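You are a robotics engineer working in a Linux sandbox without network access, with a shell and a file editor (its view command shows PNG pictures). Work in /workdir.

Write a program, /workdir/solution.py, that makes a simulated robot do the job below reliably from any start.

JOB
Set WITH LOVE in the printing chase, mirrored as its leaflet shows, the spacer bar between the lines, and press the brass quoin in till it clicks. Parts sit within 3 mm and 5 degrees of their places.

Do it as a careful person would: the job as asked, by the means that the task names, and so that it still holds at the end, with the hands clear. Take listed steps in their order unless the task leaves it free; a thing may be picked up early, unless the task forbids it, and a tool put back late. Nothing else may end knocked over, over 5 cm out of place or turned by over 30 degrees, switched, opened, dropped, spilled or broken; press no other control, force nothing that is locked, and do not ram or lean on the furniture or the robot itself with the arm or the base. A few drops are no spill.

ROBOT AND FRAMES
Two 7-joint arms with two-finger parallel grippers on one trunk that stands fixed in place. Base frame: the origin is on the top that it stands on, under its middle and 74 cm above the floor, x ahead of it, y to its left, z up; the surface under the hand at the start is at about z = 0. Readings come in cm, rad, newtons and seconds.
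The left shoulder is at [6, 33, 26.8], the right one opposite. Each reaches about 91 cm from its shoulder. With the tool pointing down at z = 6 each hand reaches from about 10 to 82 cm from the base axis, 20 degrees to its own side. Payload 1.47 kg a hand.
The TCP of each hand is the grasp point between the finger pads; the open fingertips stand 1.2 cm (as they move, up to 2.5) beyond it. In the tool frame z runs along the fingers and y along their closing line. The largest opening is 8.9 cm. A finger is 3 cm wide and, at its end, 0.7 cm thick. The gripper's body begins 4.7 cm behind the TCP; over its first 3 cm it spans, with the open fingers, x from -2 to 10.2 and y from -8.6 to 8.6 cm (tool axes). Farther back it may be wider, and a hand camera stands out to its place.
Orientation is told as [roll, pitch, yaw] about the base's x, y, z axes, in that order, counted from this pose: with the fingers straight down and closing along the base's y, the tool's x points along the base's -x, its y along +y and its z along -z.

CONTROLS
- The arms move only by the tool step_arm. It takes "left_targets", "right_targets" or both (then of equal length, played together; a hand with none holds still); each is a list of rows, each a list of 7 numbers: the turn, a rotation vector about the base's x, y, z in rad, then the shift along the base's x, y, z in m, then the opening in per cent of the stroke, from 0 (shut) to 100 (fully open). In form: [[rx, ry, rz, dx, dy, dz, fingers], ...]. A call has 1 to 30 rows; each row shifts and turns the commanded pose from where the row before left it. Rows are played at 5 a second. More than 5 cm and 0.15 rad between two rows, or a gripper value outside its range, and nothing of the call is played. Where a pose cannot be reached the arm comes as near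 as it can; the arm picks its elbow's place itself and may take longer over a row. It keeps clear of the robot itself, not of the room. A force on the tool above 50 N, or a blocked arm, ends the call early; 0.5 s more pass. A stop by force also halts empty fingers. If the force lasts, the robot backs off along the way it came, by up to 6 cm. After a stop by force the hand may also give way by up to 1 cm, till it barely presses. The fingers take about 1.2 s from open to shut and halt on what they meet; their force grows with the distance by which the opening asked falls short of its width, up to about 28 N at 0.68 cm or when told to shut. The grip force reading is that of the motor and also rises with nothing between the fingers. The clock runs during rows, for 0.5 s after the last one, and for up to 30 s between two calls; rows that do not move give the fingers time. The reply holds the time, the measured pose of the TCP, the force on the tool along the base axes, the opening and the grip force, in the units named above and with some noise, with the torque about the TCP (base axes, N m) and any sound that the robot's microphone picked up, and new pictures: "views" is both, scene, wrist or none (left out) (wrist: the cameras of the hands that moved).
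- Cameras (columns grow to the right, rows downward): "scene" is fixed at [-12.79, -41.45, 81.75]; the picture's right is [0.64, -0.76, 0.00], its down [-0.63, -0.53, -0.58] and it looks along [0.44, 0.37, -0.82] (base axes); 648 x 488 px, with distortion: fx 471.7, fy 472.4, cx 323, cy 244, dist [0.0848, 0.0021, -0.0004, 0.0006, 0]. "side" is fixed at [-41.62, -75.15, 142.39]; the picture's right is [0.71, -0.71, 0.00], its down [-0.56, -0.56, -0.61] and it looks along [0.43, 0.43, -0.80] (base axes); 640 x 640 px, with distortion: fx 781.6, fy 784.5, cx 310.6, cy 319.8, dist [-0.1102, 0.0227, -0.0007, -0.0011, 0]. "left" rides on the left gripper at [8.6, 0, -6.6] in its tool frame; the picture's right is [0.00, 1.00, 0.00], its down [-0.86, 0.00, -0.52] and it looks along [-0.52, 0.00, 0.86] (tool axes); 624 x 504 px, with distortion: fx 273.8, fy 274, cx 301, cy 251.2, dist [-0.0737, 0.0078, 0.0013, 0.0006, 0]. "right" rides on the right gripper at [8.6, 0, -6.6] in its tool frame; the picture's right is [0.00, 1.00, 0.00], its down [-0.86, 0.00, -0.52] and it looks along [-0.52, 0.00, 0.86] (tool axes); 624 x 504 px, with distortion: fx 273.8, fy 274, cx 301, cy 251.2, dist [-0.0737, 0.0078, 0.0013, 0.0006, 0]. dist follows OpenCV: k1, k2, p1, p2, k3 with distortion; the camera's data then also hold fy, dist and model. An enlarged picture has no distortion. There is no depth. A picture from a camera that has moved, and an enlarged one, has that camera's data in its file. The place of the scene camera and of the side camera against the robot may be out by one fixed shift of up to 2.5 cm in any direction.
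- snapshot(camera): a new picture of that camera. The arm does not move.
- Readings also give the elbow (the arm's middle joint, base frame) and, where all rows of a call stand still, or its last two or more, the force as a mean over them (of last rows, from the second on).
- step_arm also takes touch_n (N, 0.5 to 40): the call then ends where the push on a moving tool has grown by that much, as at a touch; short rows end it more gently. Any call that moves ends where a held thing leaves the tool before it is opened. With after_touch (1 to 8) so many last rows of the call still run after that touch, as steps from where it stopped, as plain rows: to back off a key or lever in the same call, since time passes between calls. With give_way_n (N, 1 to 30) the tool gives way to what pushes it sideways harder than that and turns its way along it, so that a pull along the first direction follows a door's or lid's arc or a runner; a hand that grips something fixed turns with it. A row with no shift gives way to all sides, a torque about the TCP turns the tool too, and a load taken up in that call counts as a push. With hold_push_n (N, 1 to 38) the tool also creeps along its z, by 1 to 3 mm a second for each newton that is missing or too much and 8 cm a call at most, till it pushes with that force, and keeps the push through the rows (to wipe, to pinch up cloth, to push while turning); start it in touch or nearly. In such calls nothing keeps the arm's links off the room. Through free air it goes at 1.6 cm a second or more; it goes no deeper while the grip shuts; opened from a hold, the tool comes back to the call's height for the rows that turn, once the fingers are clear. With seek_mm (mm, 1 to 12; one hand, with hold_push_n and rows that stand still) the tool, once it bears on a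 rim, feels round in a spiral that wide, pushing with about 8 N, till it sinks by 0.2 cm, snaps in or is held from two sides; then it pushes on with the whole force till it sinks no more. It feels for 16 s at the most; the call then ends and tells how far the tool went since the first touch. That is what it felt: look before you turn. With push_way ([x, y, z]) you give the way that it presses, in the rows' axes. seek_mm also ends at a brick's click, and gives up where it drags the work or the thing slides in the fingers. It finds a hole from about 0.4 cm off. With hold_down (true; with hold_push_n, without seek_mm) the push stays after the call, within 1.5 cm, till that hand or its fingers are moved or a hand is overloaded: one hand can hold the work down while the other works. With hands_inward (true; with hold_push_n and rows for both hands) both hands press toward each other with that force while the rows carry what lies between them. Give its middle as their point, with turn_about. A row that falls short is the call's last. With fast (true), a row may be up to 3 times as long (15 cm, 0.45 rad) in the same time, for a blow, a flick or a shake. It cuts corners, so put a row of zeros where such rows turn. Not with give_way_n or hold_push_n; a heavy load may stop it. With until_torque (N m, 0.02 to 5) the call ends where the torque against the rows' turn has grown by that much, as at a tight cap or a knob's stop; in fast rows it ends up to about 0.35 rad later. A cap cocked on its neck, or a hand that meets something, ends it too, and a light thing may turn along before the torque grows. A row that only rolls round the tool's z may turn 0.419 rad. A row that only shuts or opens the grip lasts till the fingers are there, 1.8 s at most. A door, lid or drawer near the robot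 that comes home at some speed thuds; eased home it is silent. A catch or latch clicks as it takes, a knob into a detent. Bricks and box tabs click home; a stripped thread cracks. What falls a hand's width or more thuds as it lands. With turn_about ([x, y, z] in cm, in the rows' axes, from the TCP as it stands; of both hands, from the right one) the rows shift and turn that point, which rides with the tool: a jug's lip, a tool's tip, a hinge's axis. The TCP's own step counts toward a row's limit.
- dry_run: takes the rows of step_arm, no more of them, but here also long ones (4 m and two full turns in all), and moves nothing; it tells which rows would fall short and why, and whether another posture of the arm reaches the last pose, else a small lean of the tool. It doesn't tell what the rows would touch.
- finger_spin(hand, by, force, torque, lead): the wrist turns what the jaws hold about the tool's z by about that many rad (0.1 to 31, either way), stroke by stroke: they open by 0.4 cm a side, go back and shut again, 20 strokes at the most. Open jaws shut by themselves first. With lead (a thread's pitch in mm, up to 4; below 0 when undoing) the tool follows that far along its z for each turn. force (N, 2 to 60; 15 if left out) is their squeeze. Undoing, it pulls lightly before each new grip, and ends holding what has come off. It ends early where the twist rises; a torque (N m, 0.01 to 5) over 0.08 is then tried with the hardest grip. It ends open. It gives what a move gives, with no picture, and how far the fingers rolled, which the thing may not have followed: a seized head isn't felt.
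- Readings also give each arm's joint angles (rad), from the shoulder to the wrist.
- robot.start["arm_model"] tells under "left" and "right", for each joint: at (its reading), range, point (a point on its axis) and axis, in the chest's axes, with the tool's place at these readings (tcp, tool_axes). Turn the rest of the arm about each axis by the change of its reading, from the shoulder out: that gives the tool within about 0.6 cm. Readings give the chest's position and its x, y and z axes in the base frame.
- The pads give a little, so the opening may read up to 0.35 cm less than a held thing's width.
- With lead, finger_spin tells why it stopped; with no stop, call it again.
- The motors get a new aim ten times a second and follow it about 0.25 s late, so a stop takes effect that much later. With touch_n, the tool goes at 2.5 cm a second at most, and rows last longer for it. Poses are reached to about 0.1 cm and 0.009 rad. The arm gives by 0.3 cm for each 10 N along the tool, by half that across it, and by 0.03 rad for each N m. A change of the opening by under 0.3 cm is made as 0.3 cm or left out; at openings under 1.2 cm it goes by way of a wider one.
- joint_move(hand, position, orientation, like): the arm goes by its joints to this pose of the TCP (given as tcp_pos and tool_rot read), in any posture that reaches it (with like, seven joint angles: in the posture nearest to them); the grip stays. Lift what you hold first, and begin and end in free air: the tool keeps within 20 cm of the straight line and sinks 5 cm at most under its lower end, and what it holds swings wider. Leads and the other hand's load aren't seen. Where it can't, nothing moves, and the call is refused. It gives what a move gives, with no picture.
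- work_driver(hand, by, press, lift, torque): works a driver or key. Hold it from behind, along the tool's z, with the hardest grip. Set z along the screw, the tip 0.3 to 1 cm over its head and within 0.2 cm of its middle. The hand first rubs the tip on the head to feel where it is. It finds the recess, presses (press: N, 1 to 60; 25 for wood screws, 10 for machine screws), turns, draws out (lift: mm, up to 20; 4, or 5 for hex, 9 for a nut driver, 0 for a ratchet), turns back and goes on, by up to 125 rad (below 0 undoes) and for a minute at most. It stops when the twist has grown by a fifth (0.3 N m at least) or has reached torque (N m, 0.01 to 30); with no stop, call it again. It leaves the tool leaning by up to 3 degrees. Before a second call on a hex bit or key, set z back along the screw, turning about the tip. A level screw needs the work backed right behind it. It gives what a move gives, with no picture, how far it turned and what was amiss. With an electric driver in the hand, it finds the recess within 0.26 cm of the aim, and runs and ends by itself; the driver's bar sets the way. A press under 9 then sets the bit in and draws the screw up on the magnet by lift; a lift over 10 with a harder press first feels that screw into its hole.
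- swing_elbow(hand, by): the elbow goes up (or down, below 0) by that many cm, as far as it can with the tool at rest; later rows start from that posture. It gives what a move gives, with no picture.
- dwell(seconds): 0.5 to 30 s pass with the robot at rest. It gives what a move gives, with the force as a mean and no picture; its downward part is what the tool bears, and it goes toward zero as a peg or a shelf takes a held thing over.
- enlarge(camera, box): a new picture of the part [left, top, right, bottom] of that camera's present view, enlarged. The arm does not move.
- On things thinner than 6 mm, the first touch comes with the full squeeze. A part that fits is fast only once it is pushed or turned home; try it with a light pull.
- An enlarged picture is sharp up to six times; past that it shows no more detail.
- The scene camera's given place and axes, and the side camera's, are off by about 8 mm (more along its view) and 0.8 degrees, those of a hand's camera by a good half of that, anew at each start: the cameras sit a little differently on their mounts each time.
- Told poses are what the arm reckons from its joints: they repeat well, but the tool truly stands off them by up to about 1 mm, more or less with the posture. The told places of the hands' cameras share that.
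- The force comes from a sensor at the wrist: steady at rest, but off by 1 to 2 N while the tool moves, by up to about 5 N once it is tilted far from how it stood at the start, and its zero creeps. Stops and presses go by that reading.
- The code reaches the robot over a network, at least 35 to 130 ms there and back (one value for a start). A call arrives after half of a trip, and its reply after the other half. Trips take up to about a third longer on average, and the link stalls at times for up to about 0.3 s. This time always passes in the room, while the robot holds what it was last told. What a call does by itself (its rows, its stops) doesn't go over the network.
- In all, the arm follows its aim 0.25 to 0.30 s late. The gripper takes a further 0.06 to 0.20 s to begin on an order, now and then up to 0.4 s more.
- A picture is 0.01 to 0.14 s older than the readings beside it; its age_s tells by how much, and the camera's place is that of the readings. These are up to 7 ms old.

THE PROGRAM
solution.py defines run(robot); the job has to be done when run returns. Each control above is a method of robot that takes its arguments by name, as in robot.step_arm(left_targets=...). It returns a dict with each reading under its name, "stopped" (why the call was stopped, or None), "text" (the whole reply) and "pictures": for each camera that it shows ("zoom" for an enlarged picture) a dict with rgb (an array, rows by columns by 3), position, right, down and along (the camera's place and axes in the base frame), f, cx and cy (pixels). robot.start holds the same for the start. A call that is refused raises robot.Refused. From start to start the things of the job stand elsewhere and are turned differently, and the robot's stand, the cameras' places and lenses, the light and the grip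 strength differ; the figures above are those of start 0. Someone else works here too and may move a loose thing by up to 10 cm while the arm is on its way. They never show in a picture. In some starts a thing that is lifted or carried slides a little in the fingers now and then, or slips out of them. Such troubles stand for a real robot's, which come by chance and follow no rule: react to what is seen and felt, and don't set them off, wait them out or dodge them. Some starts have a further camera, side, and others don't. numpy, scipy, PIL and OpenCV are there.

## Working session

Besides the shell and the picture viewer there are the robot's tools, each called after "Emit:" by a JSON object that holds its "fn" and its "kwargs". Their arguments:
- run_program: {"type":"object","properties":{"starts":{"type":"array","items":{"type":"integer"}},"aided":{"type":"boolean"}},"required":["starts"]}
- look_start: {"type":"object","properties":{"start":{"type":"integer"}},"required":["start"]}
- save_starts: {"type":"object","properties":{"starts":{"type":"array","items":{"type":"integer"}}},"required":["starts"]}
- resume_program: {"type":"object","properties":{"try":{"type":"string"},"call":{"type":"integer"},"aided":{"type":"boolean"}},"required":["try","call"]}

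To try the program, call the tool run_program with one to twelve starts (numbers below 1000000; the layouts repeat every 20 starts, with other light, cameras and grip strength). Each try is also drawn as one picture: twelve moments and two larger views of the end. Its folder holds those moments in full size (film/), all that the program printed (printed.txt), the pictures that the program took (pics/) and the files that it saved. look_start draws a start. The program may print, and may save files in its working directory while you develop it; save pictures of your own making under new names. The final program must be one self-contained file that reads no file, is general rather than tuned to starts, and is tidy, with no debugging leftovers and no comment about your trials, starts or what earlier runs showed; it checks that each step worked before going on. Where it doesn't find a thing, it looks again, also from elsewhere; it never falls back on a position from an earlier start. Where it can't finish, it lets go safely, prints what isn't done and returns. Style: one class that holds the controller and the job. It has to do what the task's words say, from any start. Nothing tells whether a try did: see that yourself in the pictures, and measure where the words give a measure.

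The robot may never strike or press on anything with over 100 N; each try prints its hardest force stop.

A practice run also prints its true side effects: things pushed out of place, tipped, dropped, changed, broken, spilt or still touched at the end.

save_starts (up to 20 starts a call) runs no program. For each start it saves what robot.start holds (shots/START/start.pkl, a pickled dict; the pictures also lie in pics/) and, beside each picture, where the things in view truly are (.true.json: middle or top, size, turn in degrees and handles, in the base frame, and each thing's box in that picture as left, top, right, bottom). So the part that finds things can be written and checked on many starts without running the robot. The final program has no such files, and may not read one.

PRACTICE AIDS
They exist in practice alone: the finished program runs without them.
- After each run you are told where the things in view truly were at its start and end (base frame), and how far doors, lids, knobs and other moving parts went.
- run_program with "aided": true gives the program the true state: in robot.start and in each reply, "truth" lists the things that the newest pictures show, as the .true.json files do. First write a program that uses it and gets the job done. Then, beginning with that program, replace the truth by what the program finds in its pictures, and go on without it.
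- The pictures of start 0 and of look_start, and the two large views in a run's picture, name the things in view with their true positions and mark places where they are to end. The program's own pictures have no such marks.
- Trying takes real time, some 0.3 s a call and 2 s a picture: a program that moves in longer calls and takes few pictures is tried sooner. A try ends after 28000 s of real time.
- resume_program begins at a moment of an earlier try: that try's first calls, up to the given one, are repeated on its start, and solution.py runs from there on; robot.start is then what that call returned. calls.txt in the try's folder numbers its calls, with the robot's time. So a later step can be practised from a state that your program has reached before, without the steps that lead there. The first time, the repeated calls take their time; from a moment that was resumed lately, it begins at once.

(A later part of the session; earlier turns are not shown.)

```bash
cd /workdir; ls -R runs/002_start0; cat runs/002_start0/calls.txt; grep -v '^left\|^right\|^chest' runs/002_start0/printed.txt
```

```text
runs/002_start0:
calls.txt
film
film.png
pics
printed.txt
solution.py

runs/002_start0/film:
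00_0s.png
01_0s.png
02_5s.png
03_5s.png
04_12s.png
05_12s.png
06_17s.png
07_17s.png
08_19s.png
09_19s.png
10_20s.png
11_20s.png

runs/002_start0/pics:
000_left.json
000_left.png
000_right.json
000_right.png
000_scene.json
000_scene.png
000_side.json
000_side.png
002_left.json
002_left.png
003_zoom.json
003_zoom.png
004_zoom.json
004_zoom.png
005_zoom.json
005_zoom.png
006_zoom.json
006_zoom.png
007_zoom.json
007_zoom.png
008_left.json
008_left.png
010_zoom.json
010_zoom.png
011_left.json
011_left.png
012_zoom.json
012_zoom.png
013_left.json
013_left.png
015_zoom.json
015_zoom.png
016_left.json
016_left.png
017_zoom.json
017_zoom.png
018_left.json
018_left.png
020_zoom.json
020_zoom.png
021_left.json
021_left.png
021_scene.json
021_scene.png
022_left.json
022_left.png
023_zoom.json
023_zoom.png
024_zoom.json
024_zoom.png
1 1.9 s step_arm
2 3.3 s step_arm
3 3.4 s enlarge
4 3.5 s enlarge
5 3.6 s enlarge
6 3.7 s enlarge
7 3.8 s enlarge
8 5.4 s step_arm
9 5.5 s enlarge
10 6.8 s step_arm
11 6.8 s enlarge
12 11.8 s step_arm
13 11.9 s enlarge
14 13.9 s step_arm
15 14.0 s enlarge
16 17.2 s step_arm
17 17.3 s enlarge
18 18.7 s step_arm
19 19.5 s step_arm
20 19.6 s enlarge
21 19.7 s enlarge
time_s: 1.9
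time_s: 3.3
dict_keys(['left'])
{'position': array([27.51,  0.88, 24.82]), 'right': array([-0.0037,  1.    ,  0.0031]), 'down': array([ 5.887e-01, -3.000e-04,  8.083e-01]), 'along': array([ 0.8083,  0.0048, -0.5887]), 'f': 375.8, 'cx': 297.9, 'cy': 270.0, 'age_s': 0.018} (503, 624, 3) 1.37 times; it has an f, cx and cy of its own
time_s: 5.4
{'position': array([20.35, -2.06, 20.58]), 'right': array([ 0.003 ,  1.    , -0.0036]), 'down': array([ 8.560e-01, -7.000e-04,  5.169e-01]), 'along': array([ 0.5169, -0.0046, -0.8561]), 'f': 566.3, 'cx': 314.8, 'cy': 499.6, 'age_s': 0.035} (503, 624, 3) 2.07 times; it has an f, cx and cy of its own
time_s: 6.8
time_s: 11.8
time_s: 13.9
time_s: 17.2
time_s: 18.7
time_s: 19.5
{'position': array([21.42, 19.97, 21.62]), 'right': array([1.7e-03, 1.0e+00, 5.0e-04]), 'down': array([ 0.8552, -0.0017,  0.5183]), 'along': array([ 5.183e-01, -6.000e-04, -8.552e-01]), 'f': 231.8, 'cx': 300.6, 'cy': 252.8, 'age_s': 0.022} (503, 624, 3) 0.85 times; it has an f, cx and cy of its own
```

View /workdir/runs/002_start0/film.png

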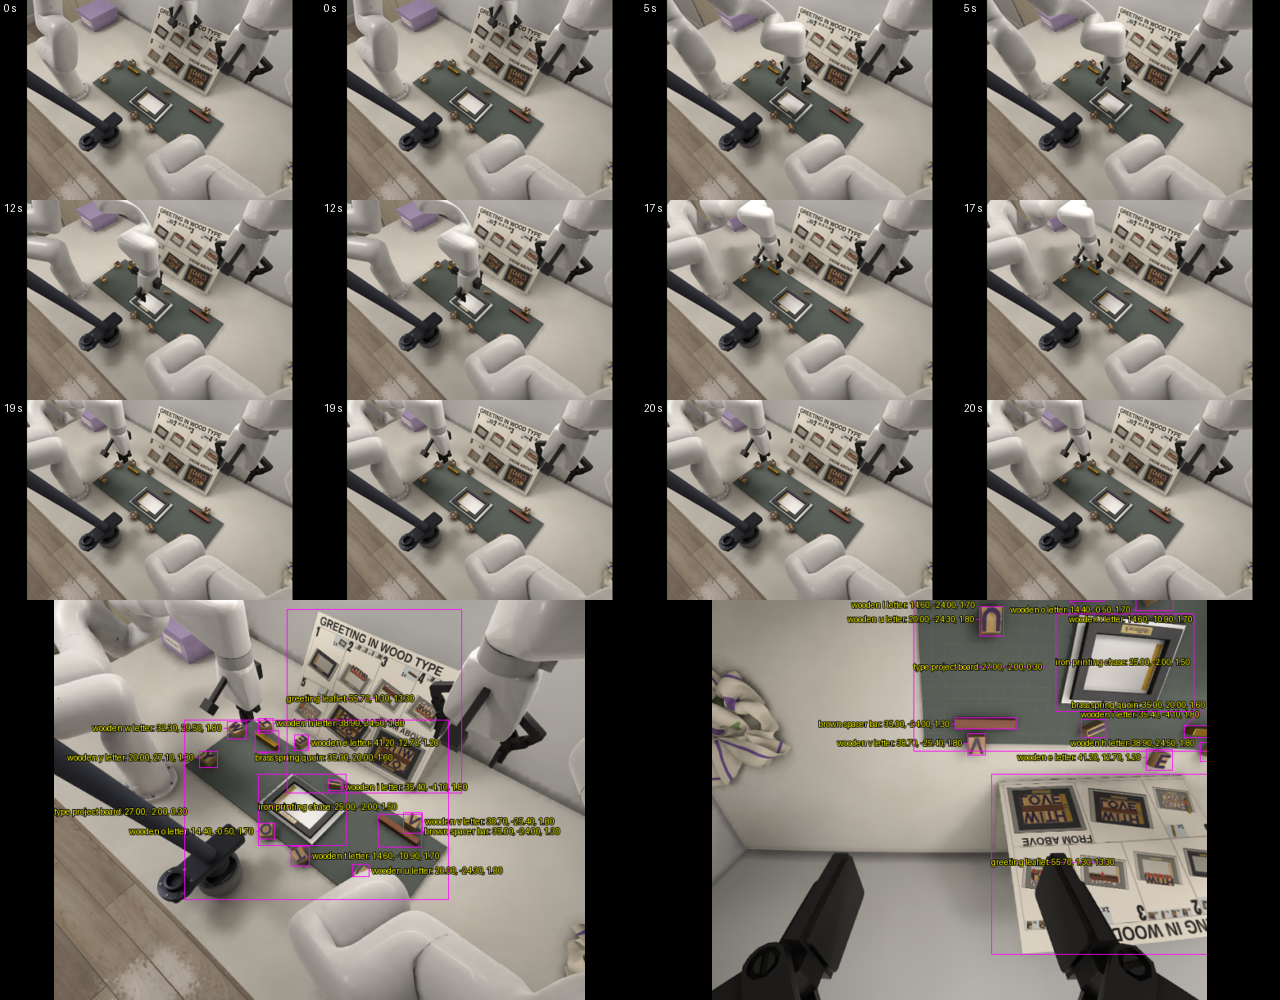

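```bash
cd /workdir; cat > mont.py <<'EOF'
import sys,cv2,numpy as np
# usage: mont.py out cols rot180 scale files...
out,cols,rot,sc=sys.argv[1],int(sys.argv[2]),int(sys.argv[3]),float(sys.argv[4])
ims=[]
for f in sys.argv[5:]:
    im=cv2.imread(f)
    if rot: im=im[::-1,::-1].copy()
    im=cv2.resize(im,None,fx=sc,fy=sc,interpolation=cv2.INTER_AREA if sc<1 else cv2.INTER_CUBIC)
    cv2.putText(im,f.split('/')[-1][:-4],(3,14),0,0.5,(0,255,255),1); ims.append(im)
h=max(i.shape[0] for i in ims); w=max(i.shape[1] for i in ims)
ims=[cv2.copyMakeBorder(i,0,h-i.shape[0],0,w-i.shape[1],0) for i in ims]
while len(ims)%cols: ims.append(np.zeros_like(ims[0]))
cv2.imwrite(out,np.vstack([np.hstack(ims[r:r+cols]) for r in range(0,len(ims),cols)]))
EOF
P=runs/002_start0/pics; python3 mont.py v/a.png 2 1 1 $P/007_zoom.png $P/006_zoom.png $P/005_zoom.png $P/004_zoom.png; python3 mont.py v/b.png 3 1 1 $P/010_zoom.png $P/012_zoom.png $P/015_zoom.png $P/017_zoom.png $P/020_zoom.png $P/022_left.png
```

```text
(no output)
```

View /workdir/v/a.png

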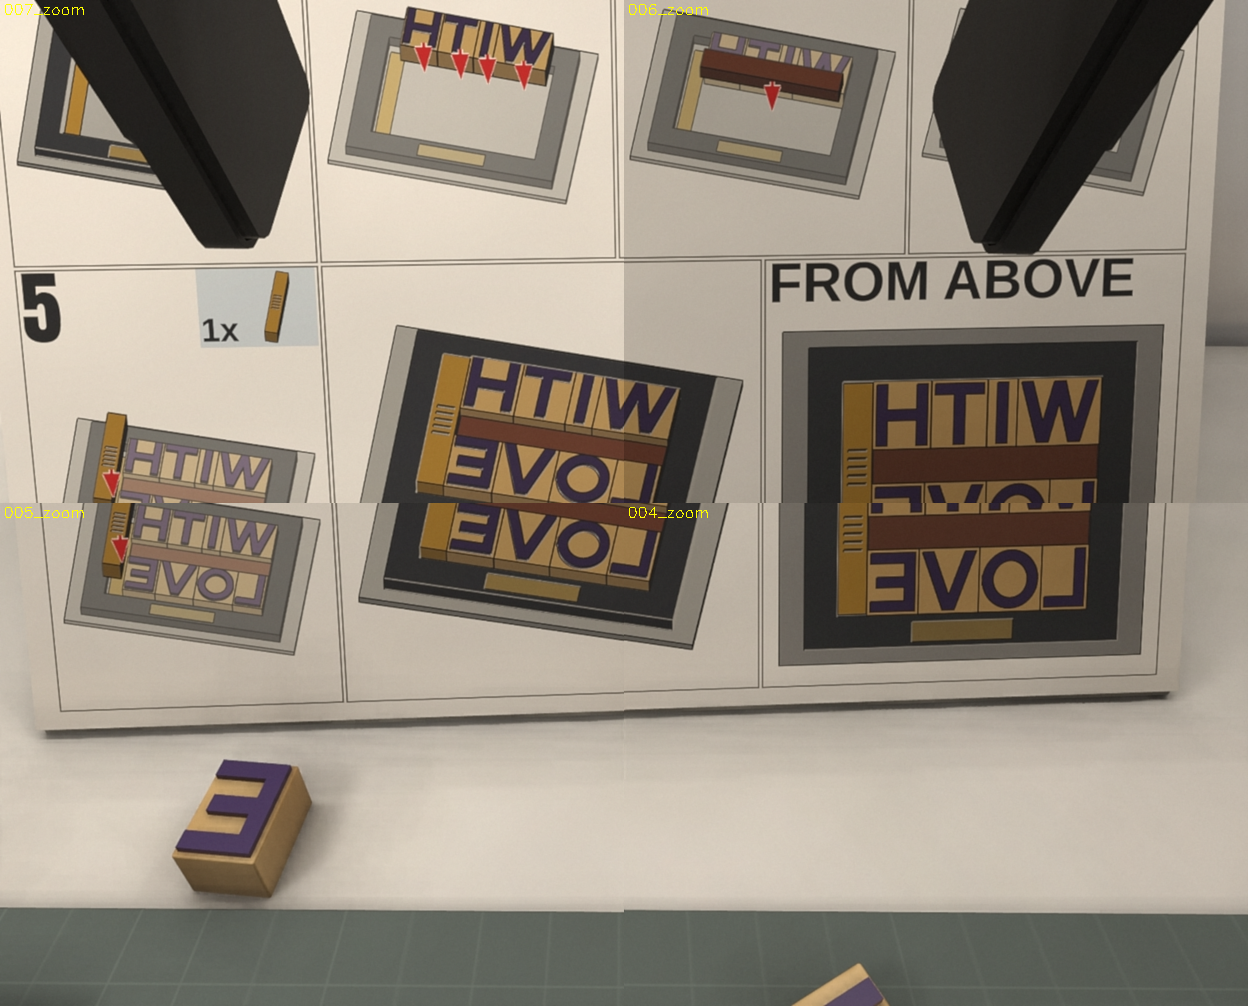

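View /workdir/v/b.png

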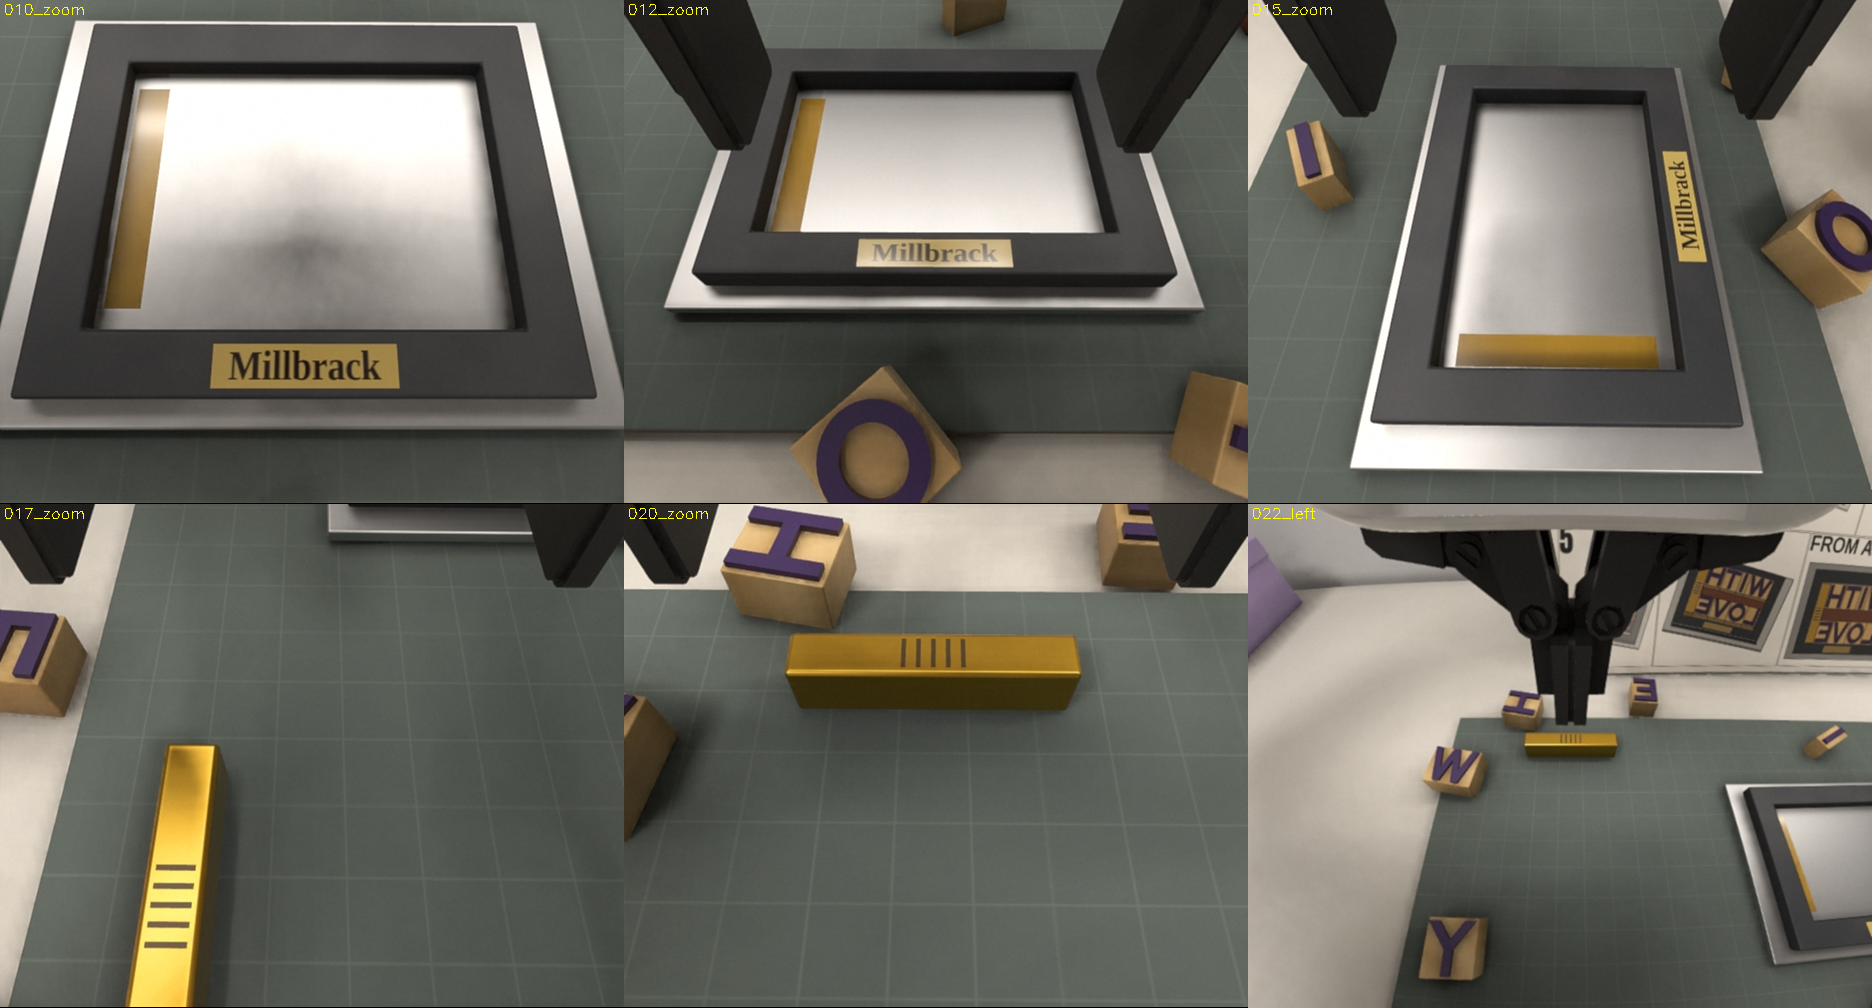

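```bash
cd /workdir; cat > solution.py <<'EOF'
import numpy as np, cv2, pickle, os
from scipy.spatial.transform import Rotation as Rot
def run(robot):
    print(os.getcwd(), [a for a in dir(robot) if not a.startswith('_')])
    st={'r':robot.start}; log=[]
    def move(hand,pos,rot=(0,0,0),op=100,views='none'):
        r=st['r']
        p0=np.array(r[hand+'_tcp_pos']); R0=Rot.from_euler('xyz',r[hand+'_tool_rot'])
        rv=(Rot.from_euler('xyz',rot)*R0.inv()).as_rotvec(); d=(np.array(pos)-p0)/100
        n=int(max(np.linalg.norm(d)/0.04,np.linalg.norm(rv)/0.13))+1
        rows=[[*(rv/n),*(d/n),op]]*n+[[0,0,0,0,0,0,op]]*2
        r=robot.step_arm(**{hand+'_targets':rows},views=views)
        st['r']=r; print(hand,np.round(pos,2),np.round(rot,2),'->',r['time_s'],r[hand+'_tcp_pos'],r[hand+'_tool_rot'],r[hand+'_joint angles'],r[hand+'_elbow'],r['stopped'],[l for l in r['text'].split('\n') if 'allow' in l]); return r
    def zoom(hand,P,rad,tag):
        r=st['r']; R=Rot.from_euler('xyz',r[hand+'_tool_rot']).as_matrix()@np.diag([-1,1,-1])
        c=np.array(r[hand+'_tcp_pos'])+R@[8.6,0,-6.6]
        A=np.array([[0,1,0],[-.8556,0,-.5176],[-.5176,0,.8556]])@R.T
        q=A@(np.array(P)-c); u=301+274*q[0]/q[2]; v=251+274*q[1]/q[2]; h=274*rad/q[2]
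        box=[int(max(0,u-h*1.24)),int(max(0,v-h)),int(min(624,u+h*1.24)),int(min(504,v+h))]
        z=robot.enlarge(camera=hand,box=box)
        log.append(dict(tag=tag,hand=hand,pic=z['pictures']['zoom'],box=box,r={k:v for k,v in r.items() if k!='pictures'},z={k:v for k,v in z.items() if k!='pictures'}))
    def aim(hand,P,dist,yaw,pitch):
        R=Rot.from_euler('xyz',[0,pitch,yaw]).as_matrix()@np.diag([-1,1,-1])
        al=R@[-.5176,0,.8556]; al=R@[-.35,0,.937]
        tcp=np.array(P)-dist*al-R@[8.6,0,-6.6]
        return move(hand,tcp,(0,pitch,yaw))
    C=[25,-2,2.4]
    move('right',[35,-35,30])
    move('left',[35,5,28])
    for yaw,pitch,d in [(0,0,20),(0,.35,22),(0.8,0,22),(1.57,0,22),(1.57,.35,24),(1.57,-.3,22),(2.3,0,22),(3.1,0,22),(2,0,22),(.8,0,30),(0,0,30),(-.8,0,22),(-1.57,0,22)]:
        aim('left',C,d,yaw,pitch); zoom('left',C,9.5,'chase')
    th={t['name']:t for t in robot.start['truth']}
    move('left',[35,10,20])
    for n,P in [('w',[32.3,29.5,2.9]),('h',[38.9,24.5,2.9]),('y',[20,27.1,2.9]),('e',[41.2,12.7,2.3]),('i',[35.4,-4.1,2.9]),('quoin',[35,20,2.6])]:
        for yaw,pitch in [(0,.36),(0,-.3),(1.2,-.3)]:
            aim('left',P,17,yaw,pitch); zoom('left',P,3.2 if n!='quoin' else 4.5,n)
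    move('left',[35,30,25])
    for n,P in [('v',[38.7,-25.4,2.9]),('spacer',[35,-24,2]),('u',[20,-24.3,2.9])]:
        for yaw,pitch in [(0,.36),(0,-.3),(1.2,-.3)]:
            aim('right',P,17,yaw,pitch); zoom('right',P,3.2 if n!='spacer' else 6,n)
    for yaw,pitch,d in [(0,0,20),(0.8,0,22),(1.57,0,22),(1.57,.35,24),(1.57,-.3,22),(2.3,0,22),(3.1,0,22)]:
        aim('right',C,d,yaw,pitch); zoom('right',C,9.5,'chase')
    d=robot.dry_run(right_targets=[[0,0,2.5,0,0,0,100],[0,0,2.5,0,0,0,100]]); print(d)
    d=robot.dry_run(right_targets=[[0,0,0,-.2,-.2,0,100],[0,0,0,0,0,-0.1,100]]); print(d)
    pickle.dump(log,open('data0.pkl','wb'))
EOF
```

```text
(no output)
```

Emit:
{"fn": "run_program", "kwargs": {"starts": [0], "aided": true}}

```text
start 0: the program ran to its end; ended at 129 s after 100 calls; force stops 0; side effects: none; picture: runs/003_start0/film.png
truly, at the start (base frame, cm): wooden w letter middle [32.3, 29.5, 1.8], turned -99.0 degrees; wooden i letter middle [35.4, -4.1, 1.8], turned 27.0 degrees; wooden t letter middle [14.6, -10.9, 1.7], turned 157.0 degrees; wooden h letter middle [38.9, 24.5, 1.8], turned -11.0 degrees; wooden l letter middle [14.6, -24.0, 1.7], turned 129.0 degrees; wooden o letter middle [14.4, -0.5, 1.7], turned 130.0 degrees; wooden v letter middle [38.7, -25.4, 1.8], turned -89.0 degrees; wooden e letter middle [41.2, 12.7, 1.2], turned -95.0 degrees; brown spacer bar middle [35.0, -24.0, 1.3], turned -90.0 degrees; brass spring quoin middle [35.0, 20.0, 1.6], turned 0.0 degrees; greeting leaflet middle [55.7, 1.3, 13.3], turned -87.0 degrees; wooden u letter middle [20.0, -24.3, 1.8], turned -88.0 degrees; type project board middle [27.0, -2.0, 0.3], turned -90.0 degrees; iron printing chase middle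 [25.0, -2.0, 1.5], turned -90.0 degrees
truly, at the end (base frame, cm): wooden w letter middle [32.3, 29.5, 1.8], turned -99.0 degrees; wooden i letter middle [35.4, -4.1, 1.8], turned 27.0 degrees; wooden t letter middle [14.6, -10.9, 1.7], turned 157.0 degrees; wooden h letter middle [38.9, 24.5, 1.8], turned -11.0 degrees; wooden o letter middle [14.4, -0.5, 1.7], turned 130.0 degrees; wooden v letter middle [38.7, -25.4, 1.8], turned -89.0 degrees; wooden e letter middle [41.2, 12.7, 1.2], turned -95.0 degrees; brown spacer bar middle [35.0, -24.0, 1.3], turned -90.0 degrees; brass spring quoin middle [35.0, 20.0, 1.6], turned 0.0 degrees; iron printing chase middle [25.0, -2.0, 1.5], turned -90.0 degrees; type project board middle [27.0, -2.0, 0.3], turned -90.0 degrees; wooden y letter middle [20.0, 27.1, 1.8], turned -89.0 degrees; greeting leaflet middle [56.2, 1.2, 13.3], turned -88.0 degrees
, 26.5], 'yaw': -88.0, 'tilt': 0, 'foot_top_z': [0.0, 26.5]}], 'pictures': {}}
{'stopped': None, 'text': "right hand would fall short: row 1, 2 (row 1: the arm would meet the robot's body; short by 6.5 cm and 0.0 rad; no clear posture reaches the last pose from here)", 'right hand would fall short': "row 1, 2 (row 1: the arm would meet the robot's body; short by 6.5 cm and 0.0 rad; no clear posture reaches the last pose from here)", 'truth': [{'name': 'wooden w letter', 'centre': [32.3, 29.5, 1.8], 'size': [4.0, 3.2, 2.3], 'yaw': -99.0, 'tilt': 0, 'foot_top_z': [0.6, 2.9]}, {'name': 'wooden i letter', 'centre': [35.4, -4.1, 1.8], 'size': [1.4, 3.2, 2.3], 'yaw': 27.0, 'tilt': 0, 'foot_top_z': [0.6, 2.9]}, {'name': 'wooden t letter', 'centre': [14.6, -10.9, 1.7], 'size': [2.6, 3.2, 2.3], 'yaw': 157.0, 'tilt': 20, 'foot_top_z': [0.0, 3.4]}, {'name': 'wooden h letter', 'centre':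 [38.9, 24.5, 1.8], 'size': [2.8, 3.2, 2.3], 'yaw': -11.0, 'tilt': 0, 'foot_top_z': [0.6, 2.9]}, {'name': 'wooden l letter', 'centre': [14.6, -24.0, 1.7], 'size': [2.3, 3.2, 2.3], 'yaw': 129.0, 'tilt': 19, 'foot_top_z': [0.0, 3.4]}, {'name': 'wooden o letter', 'centre': [14.4, -0.5, 1.7], 'size': [3.0, 3.2, 2.3], 'yaw': 130.0, 'tilt': 15, 'foot_top_z': [0.0, 3.3]}, {'name': 'wooden v letter', 'centre': [38.7, -25.4, 1.8], 'size': [3.0, 3.2, 2.3], 'yaw': -89.0, 'tilt': 0, 'foot_top_z': [0.6, 2.9]}, {'name': 'wooden e letter', 'centre': [41.2, 12.7, 1.2], 'size': [2.5, 3.2, 2.3], 'yaw': -95.0, 'tilt': 0, 'foot_top_z': [0.0, 2.3]}, {'name': 'brown spacer bar', 'centre': [35.0, -24.0, 1.3], 'size': [10.8, 1.6, 1.4], 'yaw': -90.0, 'tilt': 0, 'foot_top_z': [0.6, 2.0]}, {'name': 'brass spring quoin', 'centre': [35.0, 20.0, 1.6], 'size': [1.4, 7.9, 2.0], 'yaw': 0.0, 'tilt': 0, 'foot_top_z': [0.6, 2.6]}, {'name': 'iron printing chase', 'centre': [25.0, -2.0, 1.5], 'size': [18.0, 12.8, 1.8], 'yaw': -90.0, 'tilt': 0, 'foot_top_z': [0.6, 2.4]}, {'name': 'type project board', 'centre': [27.0, -2.0, 0.3], 'size': [66.0, 24.0, 0.6], 'yaw': -90.0, 'tilt': 0, 'foot_top_z': [0.0, 0.6]}, {'name': 'wooden u letter', 'centre': [20.0, -24.3, 1.8], 'size': [2.8, 3.2, 2.3], 'yaw': -88.0, 'tilt': 0, 'foot_top_z': [0.6, 2.9]}, {'name': 'wooden y letter', 'centre': [20.0, 27.1, 1.8], 'size': [3.2, 3.2, 2.3], 'yaw': -89.0, 'tilt': 0, 'foot_top_z': [0.6, 2.9]}, {'name': 'greeting leaflet', 'centre': [56.2, 1.2, 13.3], 'size': [42.0, 19.3, 26.5], 'yaw': -88.0, 'tilt': 0, 'foot_top_z': [0.0, 26.5]}], 'pictures': {}}
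```

```bash
cd /workdir; ls . runs runs/003*; cat runs/003*/printed.txt | cut -c1-900
```

```text
.:
mont.py
pics
runs
shots
solution.py
start0
v

runs:
002_start0
003_start0

runs/003_start0:
calls.txt
data0.pkl
film
film.png
pics
printed.txt
solution.py
/workdir/runs/003_start0 ['Refused', 'start']
right [ 35 -35  30] [0 0 0] -> 1.5 [34.96, -35.03, 29.95] [0.002, -0.002, 0.0] [1.173, -1.08, -0.745, 2.351, -0.648, 1.7, -2.477] [0.0, -56.49, 43.99] None ["right joints allow a turn about the tool's z of: [6.283, -1.396]"]
left [35  5 28] [0 0 0] -> 3.8 [34.95, 4.96, 27.96] [-0.002, -0.002, 0.0] [0.031, -0.326, 0.649, 2.15, 0.204, 1.257, -2.55] [0.52, 30.03, 55.9] None ["left joints allow a turn about the tool's z of: [0.524, -5.411]"]
left [26.6  -2.   14.54] [0 0 0] -> 5.8 [26.53, -1.95, 14.61] [-0.002, -0.002, 0.0] [0.087, -0.171, 0.941, 2.403, 0.183, 0.846, -2.244] [3.71, 28.89, 56.2] None ["left joints allow a turn about the tool's z of: [0.873, -5.236]"]
left [30.65 -2.   15.26] [0.   0.35 0.  ] -> 7.5 [30.73, -1.98, 15.25] [0.004, 0.352, 0.0] [0.014, 0.197, 0.852, 2.096, 0.127, 1.15, -2.335] [15.1, 28.91, 54.9] None ["left joints allow a turn about the tool's z of: [1.571, -5.411]"]
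left [25.63 -1.35 16.41] [0.  0.  0.8] -> 10.0 [25.61, -1.37, 16.44] [-0.001, -0.002, 0.8] [0.035, -0.297, 0.984, 2.402, 0.307, 0.93, -1.531] [0.0, 28.8, 55.68] None ["left joints allow a turn about the tool's z of: [1.571, -4.189]"]
left [25.   -1.1  16.41] [0.   0.   1.57] -> 12.4 [24.96, -1.16, 16.47] [-0.002, 0.0, 1.573] [-0.087, -0.403, 1.098, 2.41, 0.436, 0.97, -0.85] [-2.88, 27.5, 54.7] None ["left joints allow a turn about the tool's z of: [2.443, -3.316]"]
left [25.    3.64 17.26] [0.   0.35 1.57] -> 14.1 [25.03, 3.65, 17.21] [-0.002, 0.351, 1.569] [0.237, -0.646, 0.654, 2.742, 0.862, 0.848, -1.299] [-8.69, 33.3, 52.69] None ["left joints allow a turn about the tool's z of: [3.142, -4.538]"]
left [25.   -5.28 16.05] [ 0.   -0.3   1.57] -> 16.4 [24.97, -5.35, 16.11] [0.005, -0.298, 1.568] [-0.86, -0.377, 1.925, 2.025, 0.218, 1.26, -0.627] [1.6, 20.32, 53.4] None ["left joints allow a turn about the tool's z of: [2.618, -2.269]"]
left [24.4  -1.33 16.41] [0.  0.  2.3] -> 19.0 [24.43, -1.3, 16.42] [0.002, 0.0, 2.299] [-0.11, -0.442, 1.127, 2.41, 0.483, 0.986, -0.147] [-3.9, 27.1, 54.31] None ["left joints allow a turn about the tool's z of: [3.142, -3.142]"]
left [24.1  -1.96 16.41] [0.  0.  3.1] -> 21.5 [24.06, -1.89, 16.39] [0.0, 0.002, 3.102] [-0.248, -0.586, 1.244, 2.384, 0.641, 1.066, 0.55] [-7.1, 24.5, 52.11] None ["left joints allow a turn about the tool's z of: [4.014, -2.443]"]
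left [24.63 -1.18 16.41] [0 0 2] -> 24.4 [24.62, -1.17, 16.37] [0.0, 0.003, 1.997] [-0.038, -0.386, 1.063, 2.419, 0.415, 0.956, -0.401] [-2.52, 28.12, 54.9] None ["left joints allow a turn about the tool's z of: [2.793, -3.491]"]
left [23.68 -3.36 23.91] [0.  0.  0.8] -> 27.5 [23.73, -3.46, 23.86] [0.001, -0.007, 0.799] [0.223, -0.326, 0.817, 2.232, 0.251, 1.152, -1.435] [-0.7, 30.59, 55.71] None ["left joints allow a turn about the tool's z of: [1.745, -4.363]"]
left [23.1  -2.   23.91] [0 0 0] -> 30.0 [23.06, -1.89, 23.94] [-0.003, 0.0, 0.003] [0.379, -0.363, 0.661, 2.292, 0.244, 1.148, -2.232] [-1.3, 32.42, 55.7] None ["left joints allow a turn about the tool's z of: [0.873, -5.061]"]
left [25.63 -2.65 16.41] [ 0.   0.  -0.8] -> 32.5 [25.66, -2.74, 16.37] [-0.002, 0.005, -0.796] [0.459, -0.143, 0.597, 2.367, 0.106, 0.902, -2.953] [4.8, 30.3, 56.39] None ["left joints allow a turn about the tool's z of: [0.0, -6.283]"]
left [25.   -2.9  16.41] [ 0.    0.   -1.57] -> 35.1 [25.0, -2.86, 16.43] [0.002, -0.002, -1.576] [2.546, -0.677, -1.323, 2.328, -0.737, 1.131, -3.061] [23.19, 38.49, 50.4] None ["left joints allow a turn about the tool's z of: [0.175, -6.283]"]
left [35 10 20] [0 0 0] -> 38.8 [35.05, 9.96, 20.0] [-0.004, 0.0, -0.002] [1.834, -0.632, -1.03, 2.402, -0.581, 1.166, -1.99] [14.29, 46.49, 52.02] None ["left joints allow a turn about the tool's z of: [1.396, -5.411]"]
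left [38.07 29.5  10.7 ] [0.   0.36 0.  ] -> 41.1 [38.06, 29.55, 10.66] [0.007, 0.359, 0.007] [1.7, -0.789, -1.503, 2.36, -0.675, 1.356, -2.443] [13.79, 52.71, 47.7] None ["left joints allow a turn about the tool's z of: [0.873, -6.109]"]
left [32.07 29.5  12.6 ] [ 0.  -0.3  0. ] -> 43.4 [32.03, 29.44, 12.61] [0.003, -0.304, -0.003] [0.88, -1.234, -0.897, 3.056, -1.124, 1.091, -2.241] [-7.82, 56.1, 39.62] None ["left joints allow a turn about the tool's z of: [0.873, -6.283]"]
left [32.22 29.29 12.6 ] [ 0.  -0.3  1.2] -> 46.5 [32.26, 29.38, 12.59] [-0.003, -0.297, 1.197] [0.976, -0.724, -0.644, 2.864, -0.819, 1.093, -1.009] [-0.53, 48.2, 51.5] None ["left joints allow a turn about the tool's z of: [2.269, -5.585]"]
left [44.67 24.5  10.7 ] [0.   0.36 0.  ] -> 49.8 [44.66, 24.55, 10.71] [-0.002, 0.361, 0.004] [2.122, -0.641, -1.813, 2.11, -0.51, 1.29, -2.52] [20.1, 46.11, 49.51] None ["left joints allow a turn about the tool's z of: [0.873, -5.934]"]
left [38.67 24.5  12.6 ] [ 0.  -0.3  0. ] -> 52.1 [38.59, 24.43, 12.55] [0.004, -0.299, 0.002] [1.131, -0.7, -0.934, 2.826, -1.037, 0.738, -2.107] [2.82, 49.69, 51.23] None ["left joints allow a turn about the tool's z of: [1.047, -6.283]"]
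left [38.82 24.29 12.6 ] [ 0.  -0.3  1.2] -> 55.2 [38.85, 24.4, 12.6] [0.0, -0.304, 1.199] [1.121, -0.339, -0.7, 2.625, -0.668, 0.925, -1.04] [6.49, 39.8, 55.79] None ["left joints allow a turn about the tool's z of: [2.269, -4.189]"]
left [25.77 27.1  10.7 ] [0.   0.36 0.  ] -> 58.5 [25.78, 27.12, 10.66] [0.0, 0.361, 0.0] [1.26, -0.833, -1.08, 2.766, -0.565, 1.297, -2.375] [4.29, 53.51, 48.4] None ["left joints allow a turn about the tool's z of: [1.222, -6.109]"]
left [19.77 27.1  12.6 ] [ 0.  -0.3  0. ] -> 60.0 [22.24, 27.16, 11.78] [0.0, -0.028, 0.0] [0.881, -1.379, -0.66, 3.128, -0.681, 1.37, -2.264] [-9.31, 56.59, 36.49] None ["left joints allow a turn about the tool's z of: [0.0, -5.585]"]
left [19.92 26.89 12.6 ] [ 0.  -0.3  1.2] -> 63.8 [19.95, 26.81, 12.62] [-0.007, -0.293, 1.199] [1.403, -1.344, -0.597, 3.077, -0.754, 1.642, -0.569] [4.31, 60.7, 37.6] None ["left joints allow a turn about the tool's z of: [1.222, -2.618]"]
left [46.97 12.7  10.1 ] [0.   0.36 0.  ] -> 67.2 [46.96, 12.75, 10.06] [0.004, 0.358, -0.002] [2.44, -1.215, -1.623, 1.843, -0.923, 1.597, -2.054] [30.41, 46.81, 36.8] None ["left joints allow a turn about the tool's z of: [1.047, -5.585]"]
left [40.97 12.7  12.  ] [ 0.  -0.3  0. ] -> 69.5 [40.95, 12.73, 11.95] [-0.002, -0.298, 0.003] [2.046, -1.052, -1.346, 2.543, -1.407, 1.239, -1.607] [21.88, 52.8, 42.29] None ["left joints allow a turn about the tool's z of: [1.396, -5.061]"]
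left [41.12 12.49 12.  ] [ 0.  -0.3  1.2] -> 72.7 [41.25, 12.47, 12.03] [0.0, -0.3, 1.204] [2.353, -0.777, -1.515, 2.274, -1.056, 1.379, -0.538] [24.0, 43.7, 47.89] None ["left joints allow a turn about the tool's z of: [2.618, -4.014]"]
left [41.17 -4.1  10.7 ] [0.   0.36 0.  ] -> 76.0 [41.05, -4.08, 10.65] [0.002, 0.361, -0.003] [2.869, -1.269, -1.634, 1.674, -0.922, 1.555, -1.785] [34.4, 35.5, 35.2] None ["left joints allow a turn about the tool's z of: [1.396, -5.061]"]
left [35.17 -4.1  12.6 ] [ 0.  -0.3  0. ] -> 78.3 [35.22, -4.1, 12.59] [-0.002, -0.298, -0.002] [2.733, -0.958, -1.508, 2.243, -1.34, 1.316, -1.293] [29.92, 37.61, 43.9] None ["left joints allow a turn about the tool's z of: [1.745, -4.712]"]
left [35.32 -4.31 12.6 ] [ 0.  -0.3  1.2] -> 81.4 [35.35, -4.3, 12.64] [0.003, -0.304, 1.201] [3.04, -0.836, -1.747, 1.915, -0.986, 1.504, -0.3] [28.8, 30.1, 45.8] None ["left joints allow a turn about the tool's z of: [2.793, -3.316]"]
left [40.77 20.   10.4 ] [0.   0.36 0.  ] -> 84.7 [40.66, 19.94, 10.42] [-0.005, 0.363, -0.003] [2.105, -1.323, -1.47, 2.157, -0.981, 1.669, -2.011] [24.89, 54.7, 34.5] None ["left joints allow a turn about the tool's z of: [1.222, -5.76]"]
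left [34.77 20.   12.3 ] [ 0.  -0.3  0. ] -> 87.0 [34.84, 20.06, 12.26] [0.002, -0.3, 0.005] [1.688, -1.34, -1.159, 2.834, -1.412, 1.431, -1.696] [13.99, 60.31, 35.51] None ["left joints allow a turn about the tool's z of: [1.396, -6.283]"]
left [34.92 19.79 12.3 ] [ 0.  -0.3  1.2] -> 90.1 [34.97, 19.72, 12.25] [-0.007, -0.303, 1.2] [1.963, -0.972, -1.216, 2.585, -1.121, 1.499, -0.501] [19.38, 52.5, 44.81] None ["left joints allow a turn about the tool's z of: [2.618, -3.84]"]
left [35 30 25] [0 0 0] -> 93.3 [34.9, 30.08, 25.09] [0.005, 0.005, 0.0] [1.693, -1.494, -0.841, 2.421, -0.932, 1.969, -2.009] [13.42, 61.3, 32.5] None ["left joints allow a turn about the tool's z of: [1.396, -6.283]"]
right [ 44.47 -25.4   10.7 ] [0.   0.36 0.  ] -> 95.5 [44.46, -25.44, 10.72] [-0.004, 0.366, -0.004] [2.058, -0.785, -1.721, 2.103, -0.639, 1.375, -2.433] [20.59, -49.38, 47.01] None ["right joints allow a turn about the tool's z of: [5.934, -0.873]"]
right [ 38.47 -25.4   12.6 ] [ 0.  -0.3  0. ] -> 97.8 [38.45, -25.31, 12.59] [0.002, -0.303, 0.003] [1.21, -0.843, -1.035, 2.827, -1.157, 0.859, -2.066] [3.12, -53.38, 48.32] None ["right joints allow a turn about the tool's z of: [6.283, -1.047]"]
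right [ 38.62 -25.61  12.6 ] [ 0.  -0.3  1.2] -> 100.6 [38.64, -25.57, 12.57] [0.002, -0.302, 0.995] [1.546, -1.965, -1.255, 2.709, -1.482, 1.758, -3.067] [10.31, -60.79, 17.0] None ["right joints allow a turn about the tool's z of: [6.109, 0.0]"]
right [ 40.77 -24.     9.8 ] [0.   0.36 0.  ] -> 103.7 [40.73, -24.05, 9.8] [-0.009, 0.359, -0.005] [2.018, -1.461, -1.422, 2.18, -1.075, 1.801, -2.023] [23.19, -56.89, 30.79] None ["right joints allow a turn about the tool's z of: [5.934, -1.047]"]
right [ 34.77 -24.    11.7 ] [ 0.  -0.3  0. ] -> 106.0 [34.75, -23.93, 11.7] [0.003, -0.298, 0.003] [1.548, -1.567, -1.189, 2.897, -1.487, 1.578, -1.838] [10.2, -62.4, 28.81] None ["right joints allow a turn about the tool's z of: [4.887, -1.222]"]
right [ 34.92 -24.21  11.7 ] [ 0.  -0.3  1.2] -> 108.7 [35.01, -24.09, 11.7] [-0.002, -0.295, 1.049] [1.497, -2.019, -1.283, 2.819, -1.478, 1.791, -3.06] [9.1, -60.3, 15.52] None ["right joints allow a turn about the tool's z of: [6.109, 0.0]"]
right [ 25.77 -24.3   10.7 ] [0.   0.36 0.  ] -> 111.8 [25.81, -24.31, 10.74] [0.0, 0.36, 0.003] [1.665, -1.438, -1.286, 2.683, -0.916, 1.695, -1.897] [13.7, -61.19, 32.19] None ["right joints allow a turn about the tool's z of: [5.76, -1.396]"]
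right [ 19.77 -24.3   12.6 ] [ 0.  -0.3  0. ] -> 113.8 [20.63, -24.21, 12.47] [0.002, -0.208, -0.002] [1.597, -2.021, -0.831, 3.161, -1.052, 2.007, -1.625] [10.6, -60.79, 17.22] None ["right joints allow a turn about the tool's z of: [4.538, 0.0]"]
right [ 19.92 -24.51  12.6 ] [ 0.  -0.3  1.2] -> 114.7 [20.63, -24.11, 12.65] [-0.002, -0.208, 0.053] [1.587, -2.016, -0.82, 3.159, -1.042, 1.991, -1.688] [10.29, -60.89, 17.4] None ["right joints allow a turn about the tool's z of: [4.712, 0.0]"]
right [26.6  -2.   14.54] [0 0 0] -> 117.0 [26.63, -1.96, 14.49] [-0.002, 0.0, 0.007] [2.548, -1.26, -1.269, 2.407, -1.143, 1.536, -1.295] [31.5, -44.21, 37.18] None ["right joints allow a turn about the tool's z of: [5.061, -1.745]"]
right [25.63 -1.35 16.41] [0.  0.  0.8] -> 119.5 [25.67, -1.38, 16.46] [0.004, -0.002, 0.798] [2.613, -1.344, -1.204, 2.377, -1.15, 1.646, -2.03] [32.79, -42.89, 35.2] None ["right joints allow a turn about the tool's z of: [5.76, -1.047]"]
right [25.   -1.1  16.41] [0.   0.   1.57] -> 121.8 [24.97, -1.06, 16.38] [0.0, -0.002, 1.567] [2.672, -1.44, -1.185, 2.374, -1.197, 1.737, -2.749] [33.91, -41.7, 32.6] None ["right joints allow a turn about the tool's z of: [6.283, -0.349]"]
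right [25.    3.64 17.26] [0.   0.35 1.57] -> 123.6 [25.06, 3.66, 17.26] [-0.002, 0.356, 1.573] [3.061, -0.927, -1.515, 1.946, -0.859, 1.735, -2.887] [29.6, -29.6, 44.6] None ["right joints allow a turn about the tool's z of: [6.109, -0.175]"]
right [25.   -5.28 16.05] [ 0.   -0.3   1.57] -> 125.9 [24.96, -5.33, 16.05] [0.007, -0.3, 1.567] [2.131, -1.41, -1.162, 2.714, -1.18, 1.292, -2.964] [25.28, -54.69, 33.6] None ["right joints allow a turn about the tool's z of: [6.283, -0.175]"]
right [24.4  -1.33 16.41] [0.  0.  2.3] -> 127.5 [24.46, -3.21, 16.29] [-0.025, -0.15, 1.934] [2.737, -2.021, -0.998, 2.513, -1.436, 2.117, -3.061] [33.11, -39.79, 16.62] None ["right joints allow a turn about the tool's z of: [6.283, 0.0]"]
right [24.1  -1.96 16.41] [0.  0.  3.1] -> 128.4 [24.47, -3.24, 16.38] [-0.026, -0.147, 1.939] [2.738, -2.014, -0.995, 2.51, -1.431, 2.117, -3.065] [33.2, -39.82, 16.81] None ["right joints allow a turn about the tool's z of: [6.283, 0.0]"]
{'stopped': None, 'text': 'right hand would fall short: row 1, 2 (row 1: joint 2, 7 at its end (1 is at the shoulder); short by 0.1 cm and 2.496 rad; another posture of the arm reaches the last pose)', 'right hand would fall short': 'row 1, 2 (row 1: joint 2, 7 at its end (1 is at the shoulder); short by 0.1 cm and 2.496 rad; another posture of the arm reaches the last pose)', 'truth': [{'name': 'wooden w letter', 'centre': [32.3, 29.5, 1.8], 'size': [4.0, 3.2, 2.3], 'yaw': -99.0, 'tilt': 0, 'foot_top_z': [0.6, 2.9]}, {'name': 'wooden i letter', 'centre': [35.4, -4.1, 1.8], 'size': [1.4, 3.2, 2.3], 'yaw': 27.0, 'tilt': 0, 'foot_top_z': [0.6, 2.9]}, {'name': 'wooden t letter', 'centre': [14.6, -10.9, 1.7], 'size': [2.6, 3.2, 2.3], 'yaw': 157.0, 'tilt': 20, 'foot_top_z': [0.0, 3.4]}, {'name': 'wooden h letter', 'centre':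 [38.9, 24.5, 1.8], 'size': [2.8, 3.2, 2.3], 'yaw': -11.0, 'tilt': 0, 
{'stopped': None, 'text': "right hand would fall short: row 1, 2 (row 1: the arm would meet the robot's body; short by 6.5 cm and 0.0 rad; no clear posture reaches the last pose from here)", 'right hand would fall short': "row 1, 2 (row 1: the arm would meet the robot's body; short by 6.5 cm and 0.0 rad; no clear posture reaches the last pose from here)", 'truth': [{'name': 'wooden w letter', 'centre': [32.3, 29.5, 1.8], 'size': [4.0, 3.2, 2.3], 'yaw': -99.0, 'tilt': 0, 'foot_top_z': [0.6, 2.9]}, {'name': 'wooden i letter', 'centre': [35.4, -4.1, 1.8], 'size': [1.4, 3.2, 2.3], 'yaw': 27.0, 'tilt': 0, 'foot_top_z': [0.6, 2.9]}, {'name': 'wooden t letter', 'centre': [14.6, -10.9, 1.7], 'size': [2.6, 3.2, 2.3], 'yaw': 157.0, 'tilt': 20, 'foot_top_z': [0.0, 3.4]}, {'name': 'wooden h letter', 'centre': [38.9, 24.5, 1.8], 'size': [2.8, 3.2, 2.3], 'yaw': -11.0, 'tilt': 0, 'foot_top_z': [0.6, 2.
```

```bash
cd /workdir; cat > show.py <<'EOF'
import cv2,numpy as np
def sheet(ims,out,cols=4,sc=1.0,labels=None):
    o=[]
    for k,im in enumerate(ims):
        im=np.ascontiguousarray(im[:,:,::-1]) if im.ndim==3 else cv2.cvtColor(im,cv2.COLOR_GRAY2BGR)
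        if sc!=1: im=cv2.resize(im,None,fx=sc,fy=sc,interpolation=cv2.INTER_AREA if sc<1 else cv2.INTER_CUBIC)
        cv2.putText(im,str(labels[k] if labels else k),(3,14),0,0.5,(0,255,255),1); o.append(im)
    h=max(i.shape[0] for i in o); w=max(i.shape[1] for i in o)
    o=[cv2.copyMakeBorder(i,0,h-i.shape[0],0,w-i.shape[1],0) for i in o]
    while len(o)%cols: o.append(np.zeros_like(o[0]))
    cv2.imwrite(out,np.vstack([np.hstack(o[r:r+cols]) for r in range(0,len(o),cols)]))
EOF
python3 -c "
import pickle,show
L=pickle.load(open('runs/003_start0/data0.pkl','rb'))
print(L[0]['z'].keys(), L[0]['z']['text'])
a=[(i,l) for i,l in enumerate(L) if l['tag']!='chase']
show.sheet([l['pic']['rgb'] for i,l in a],'v/a.png',6,0.5,[i for i,l in a])
a=[(i,l) for i,l in enumerate(L) if l['tag']=='chase']
show.sheet([l['pic']['rgb'] for i,l in a],'v/b.png',5,0.5,[i for i,l in a])
for l in L[:16]: print(l['box'],l['pic']['rgb'].shape,l['pic']['f'],l['pic']['cx'],l['pic']['cy'],l['pic']['position'],l['r']['left_tcp_pos'])
"
```

```text
dict_keys(['stopped', 'text', '1.79 times; it has an f, cx and cy of its own', 'truth']) 1.79 times; it has an f, cx and cy of its own
[137, 67, 464, 331] (503, 624, 3) 489.3 313.5 353.9 [17.96 -1.98 21.22] [26.53, -1.95, 14.61]
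[150, 78, 449, 318] (503, 624, 3) 540.3 315.6 365.0 [24.96 -2.06 24.46] [30.73, -1.98, 15.25]
[152, 78, 450, 319] (503, 624, 3) 542.1 312.5 364.3 [19.62 -7.64 23.07] [25.61, -1.37, 16.44]
[152, 79, 449, 319] (503, 624, 3) 544.3 313.6 363.6 [25.03 -9.86 23.11] [24.96, -1.16, 16.47]
[164, 88, 438, 309] (503, 624, 3) 594.0 312.3 373.5 [25.08 -2.24 26.43] [25.03, 3.65, 17.21]
[151, 80, 448, 319] (503, 624, 3) 544.3 315.7 362.5 [ 25.04 -15.6   19.9 ] [24.97, -5.35, 16.11]
[151, 78, 450, 319] (503, 624, 3) 540.3 313.6 364.0 [30.24 -7.82 23.04] [24.43, -1.3, 16.42]
[152, 78, 451, 319] (503, 624, 3) 540.1 311.3 363.9 [32.75 -2.32 23.03] [24.06, -1.89, 16.39]
[151, 79, 450, 320] (503, 624, 3) 540.4 313.4 361.8 [28.23 -9.11 23.06] [24.62, -1.17, 16.37]
[191, 109, 411, 286] (503, 624, 3) 750.6 312.3 405.2 [17.74 -9.76 30.42] [23.73, -3.46, 23.86]
[191, 111, 409, 287] (503, 624, 3) 757.8 315.3 402.3 [14.49 -1.97 30.57] [23.06, -1.89, 23.94]
[152, 78, 451, 319] (503, 624, 3) 540.1 311.3 363.9 [19.7   3.37 23.05] [25.66, -2.74, 16.37]
[151, 79, 449, 319] (503, 624, 3) 542.5 314.6 363.3 [25.11  5.75 23.07] [25.0, -2.86, 16.43]
[234, 146, 365, 251] (503, 624, 3) 1282.5 319.3 502.4 [32.34 29.39 19.9 ] [38.06, 29.55, 10.66]
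[236, 146, 366, 251] (503, 624, 3) 1289.8 312.1 503.9 [21.86 29.42 16.37] [32.03, 29.44, 12.61]
[236, 145, 366, 251] (503, 624, 3) 1278.0 312.1 503.9 [28.56 19.83 16.38] [32.26, 29.38, 12.59]
```

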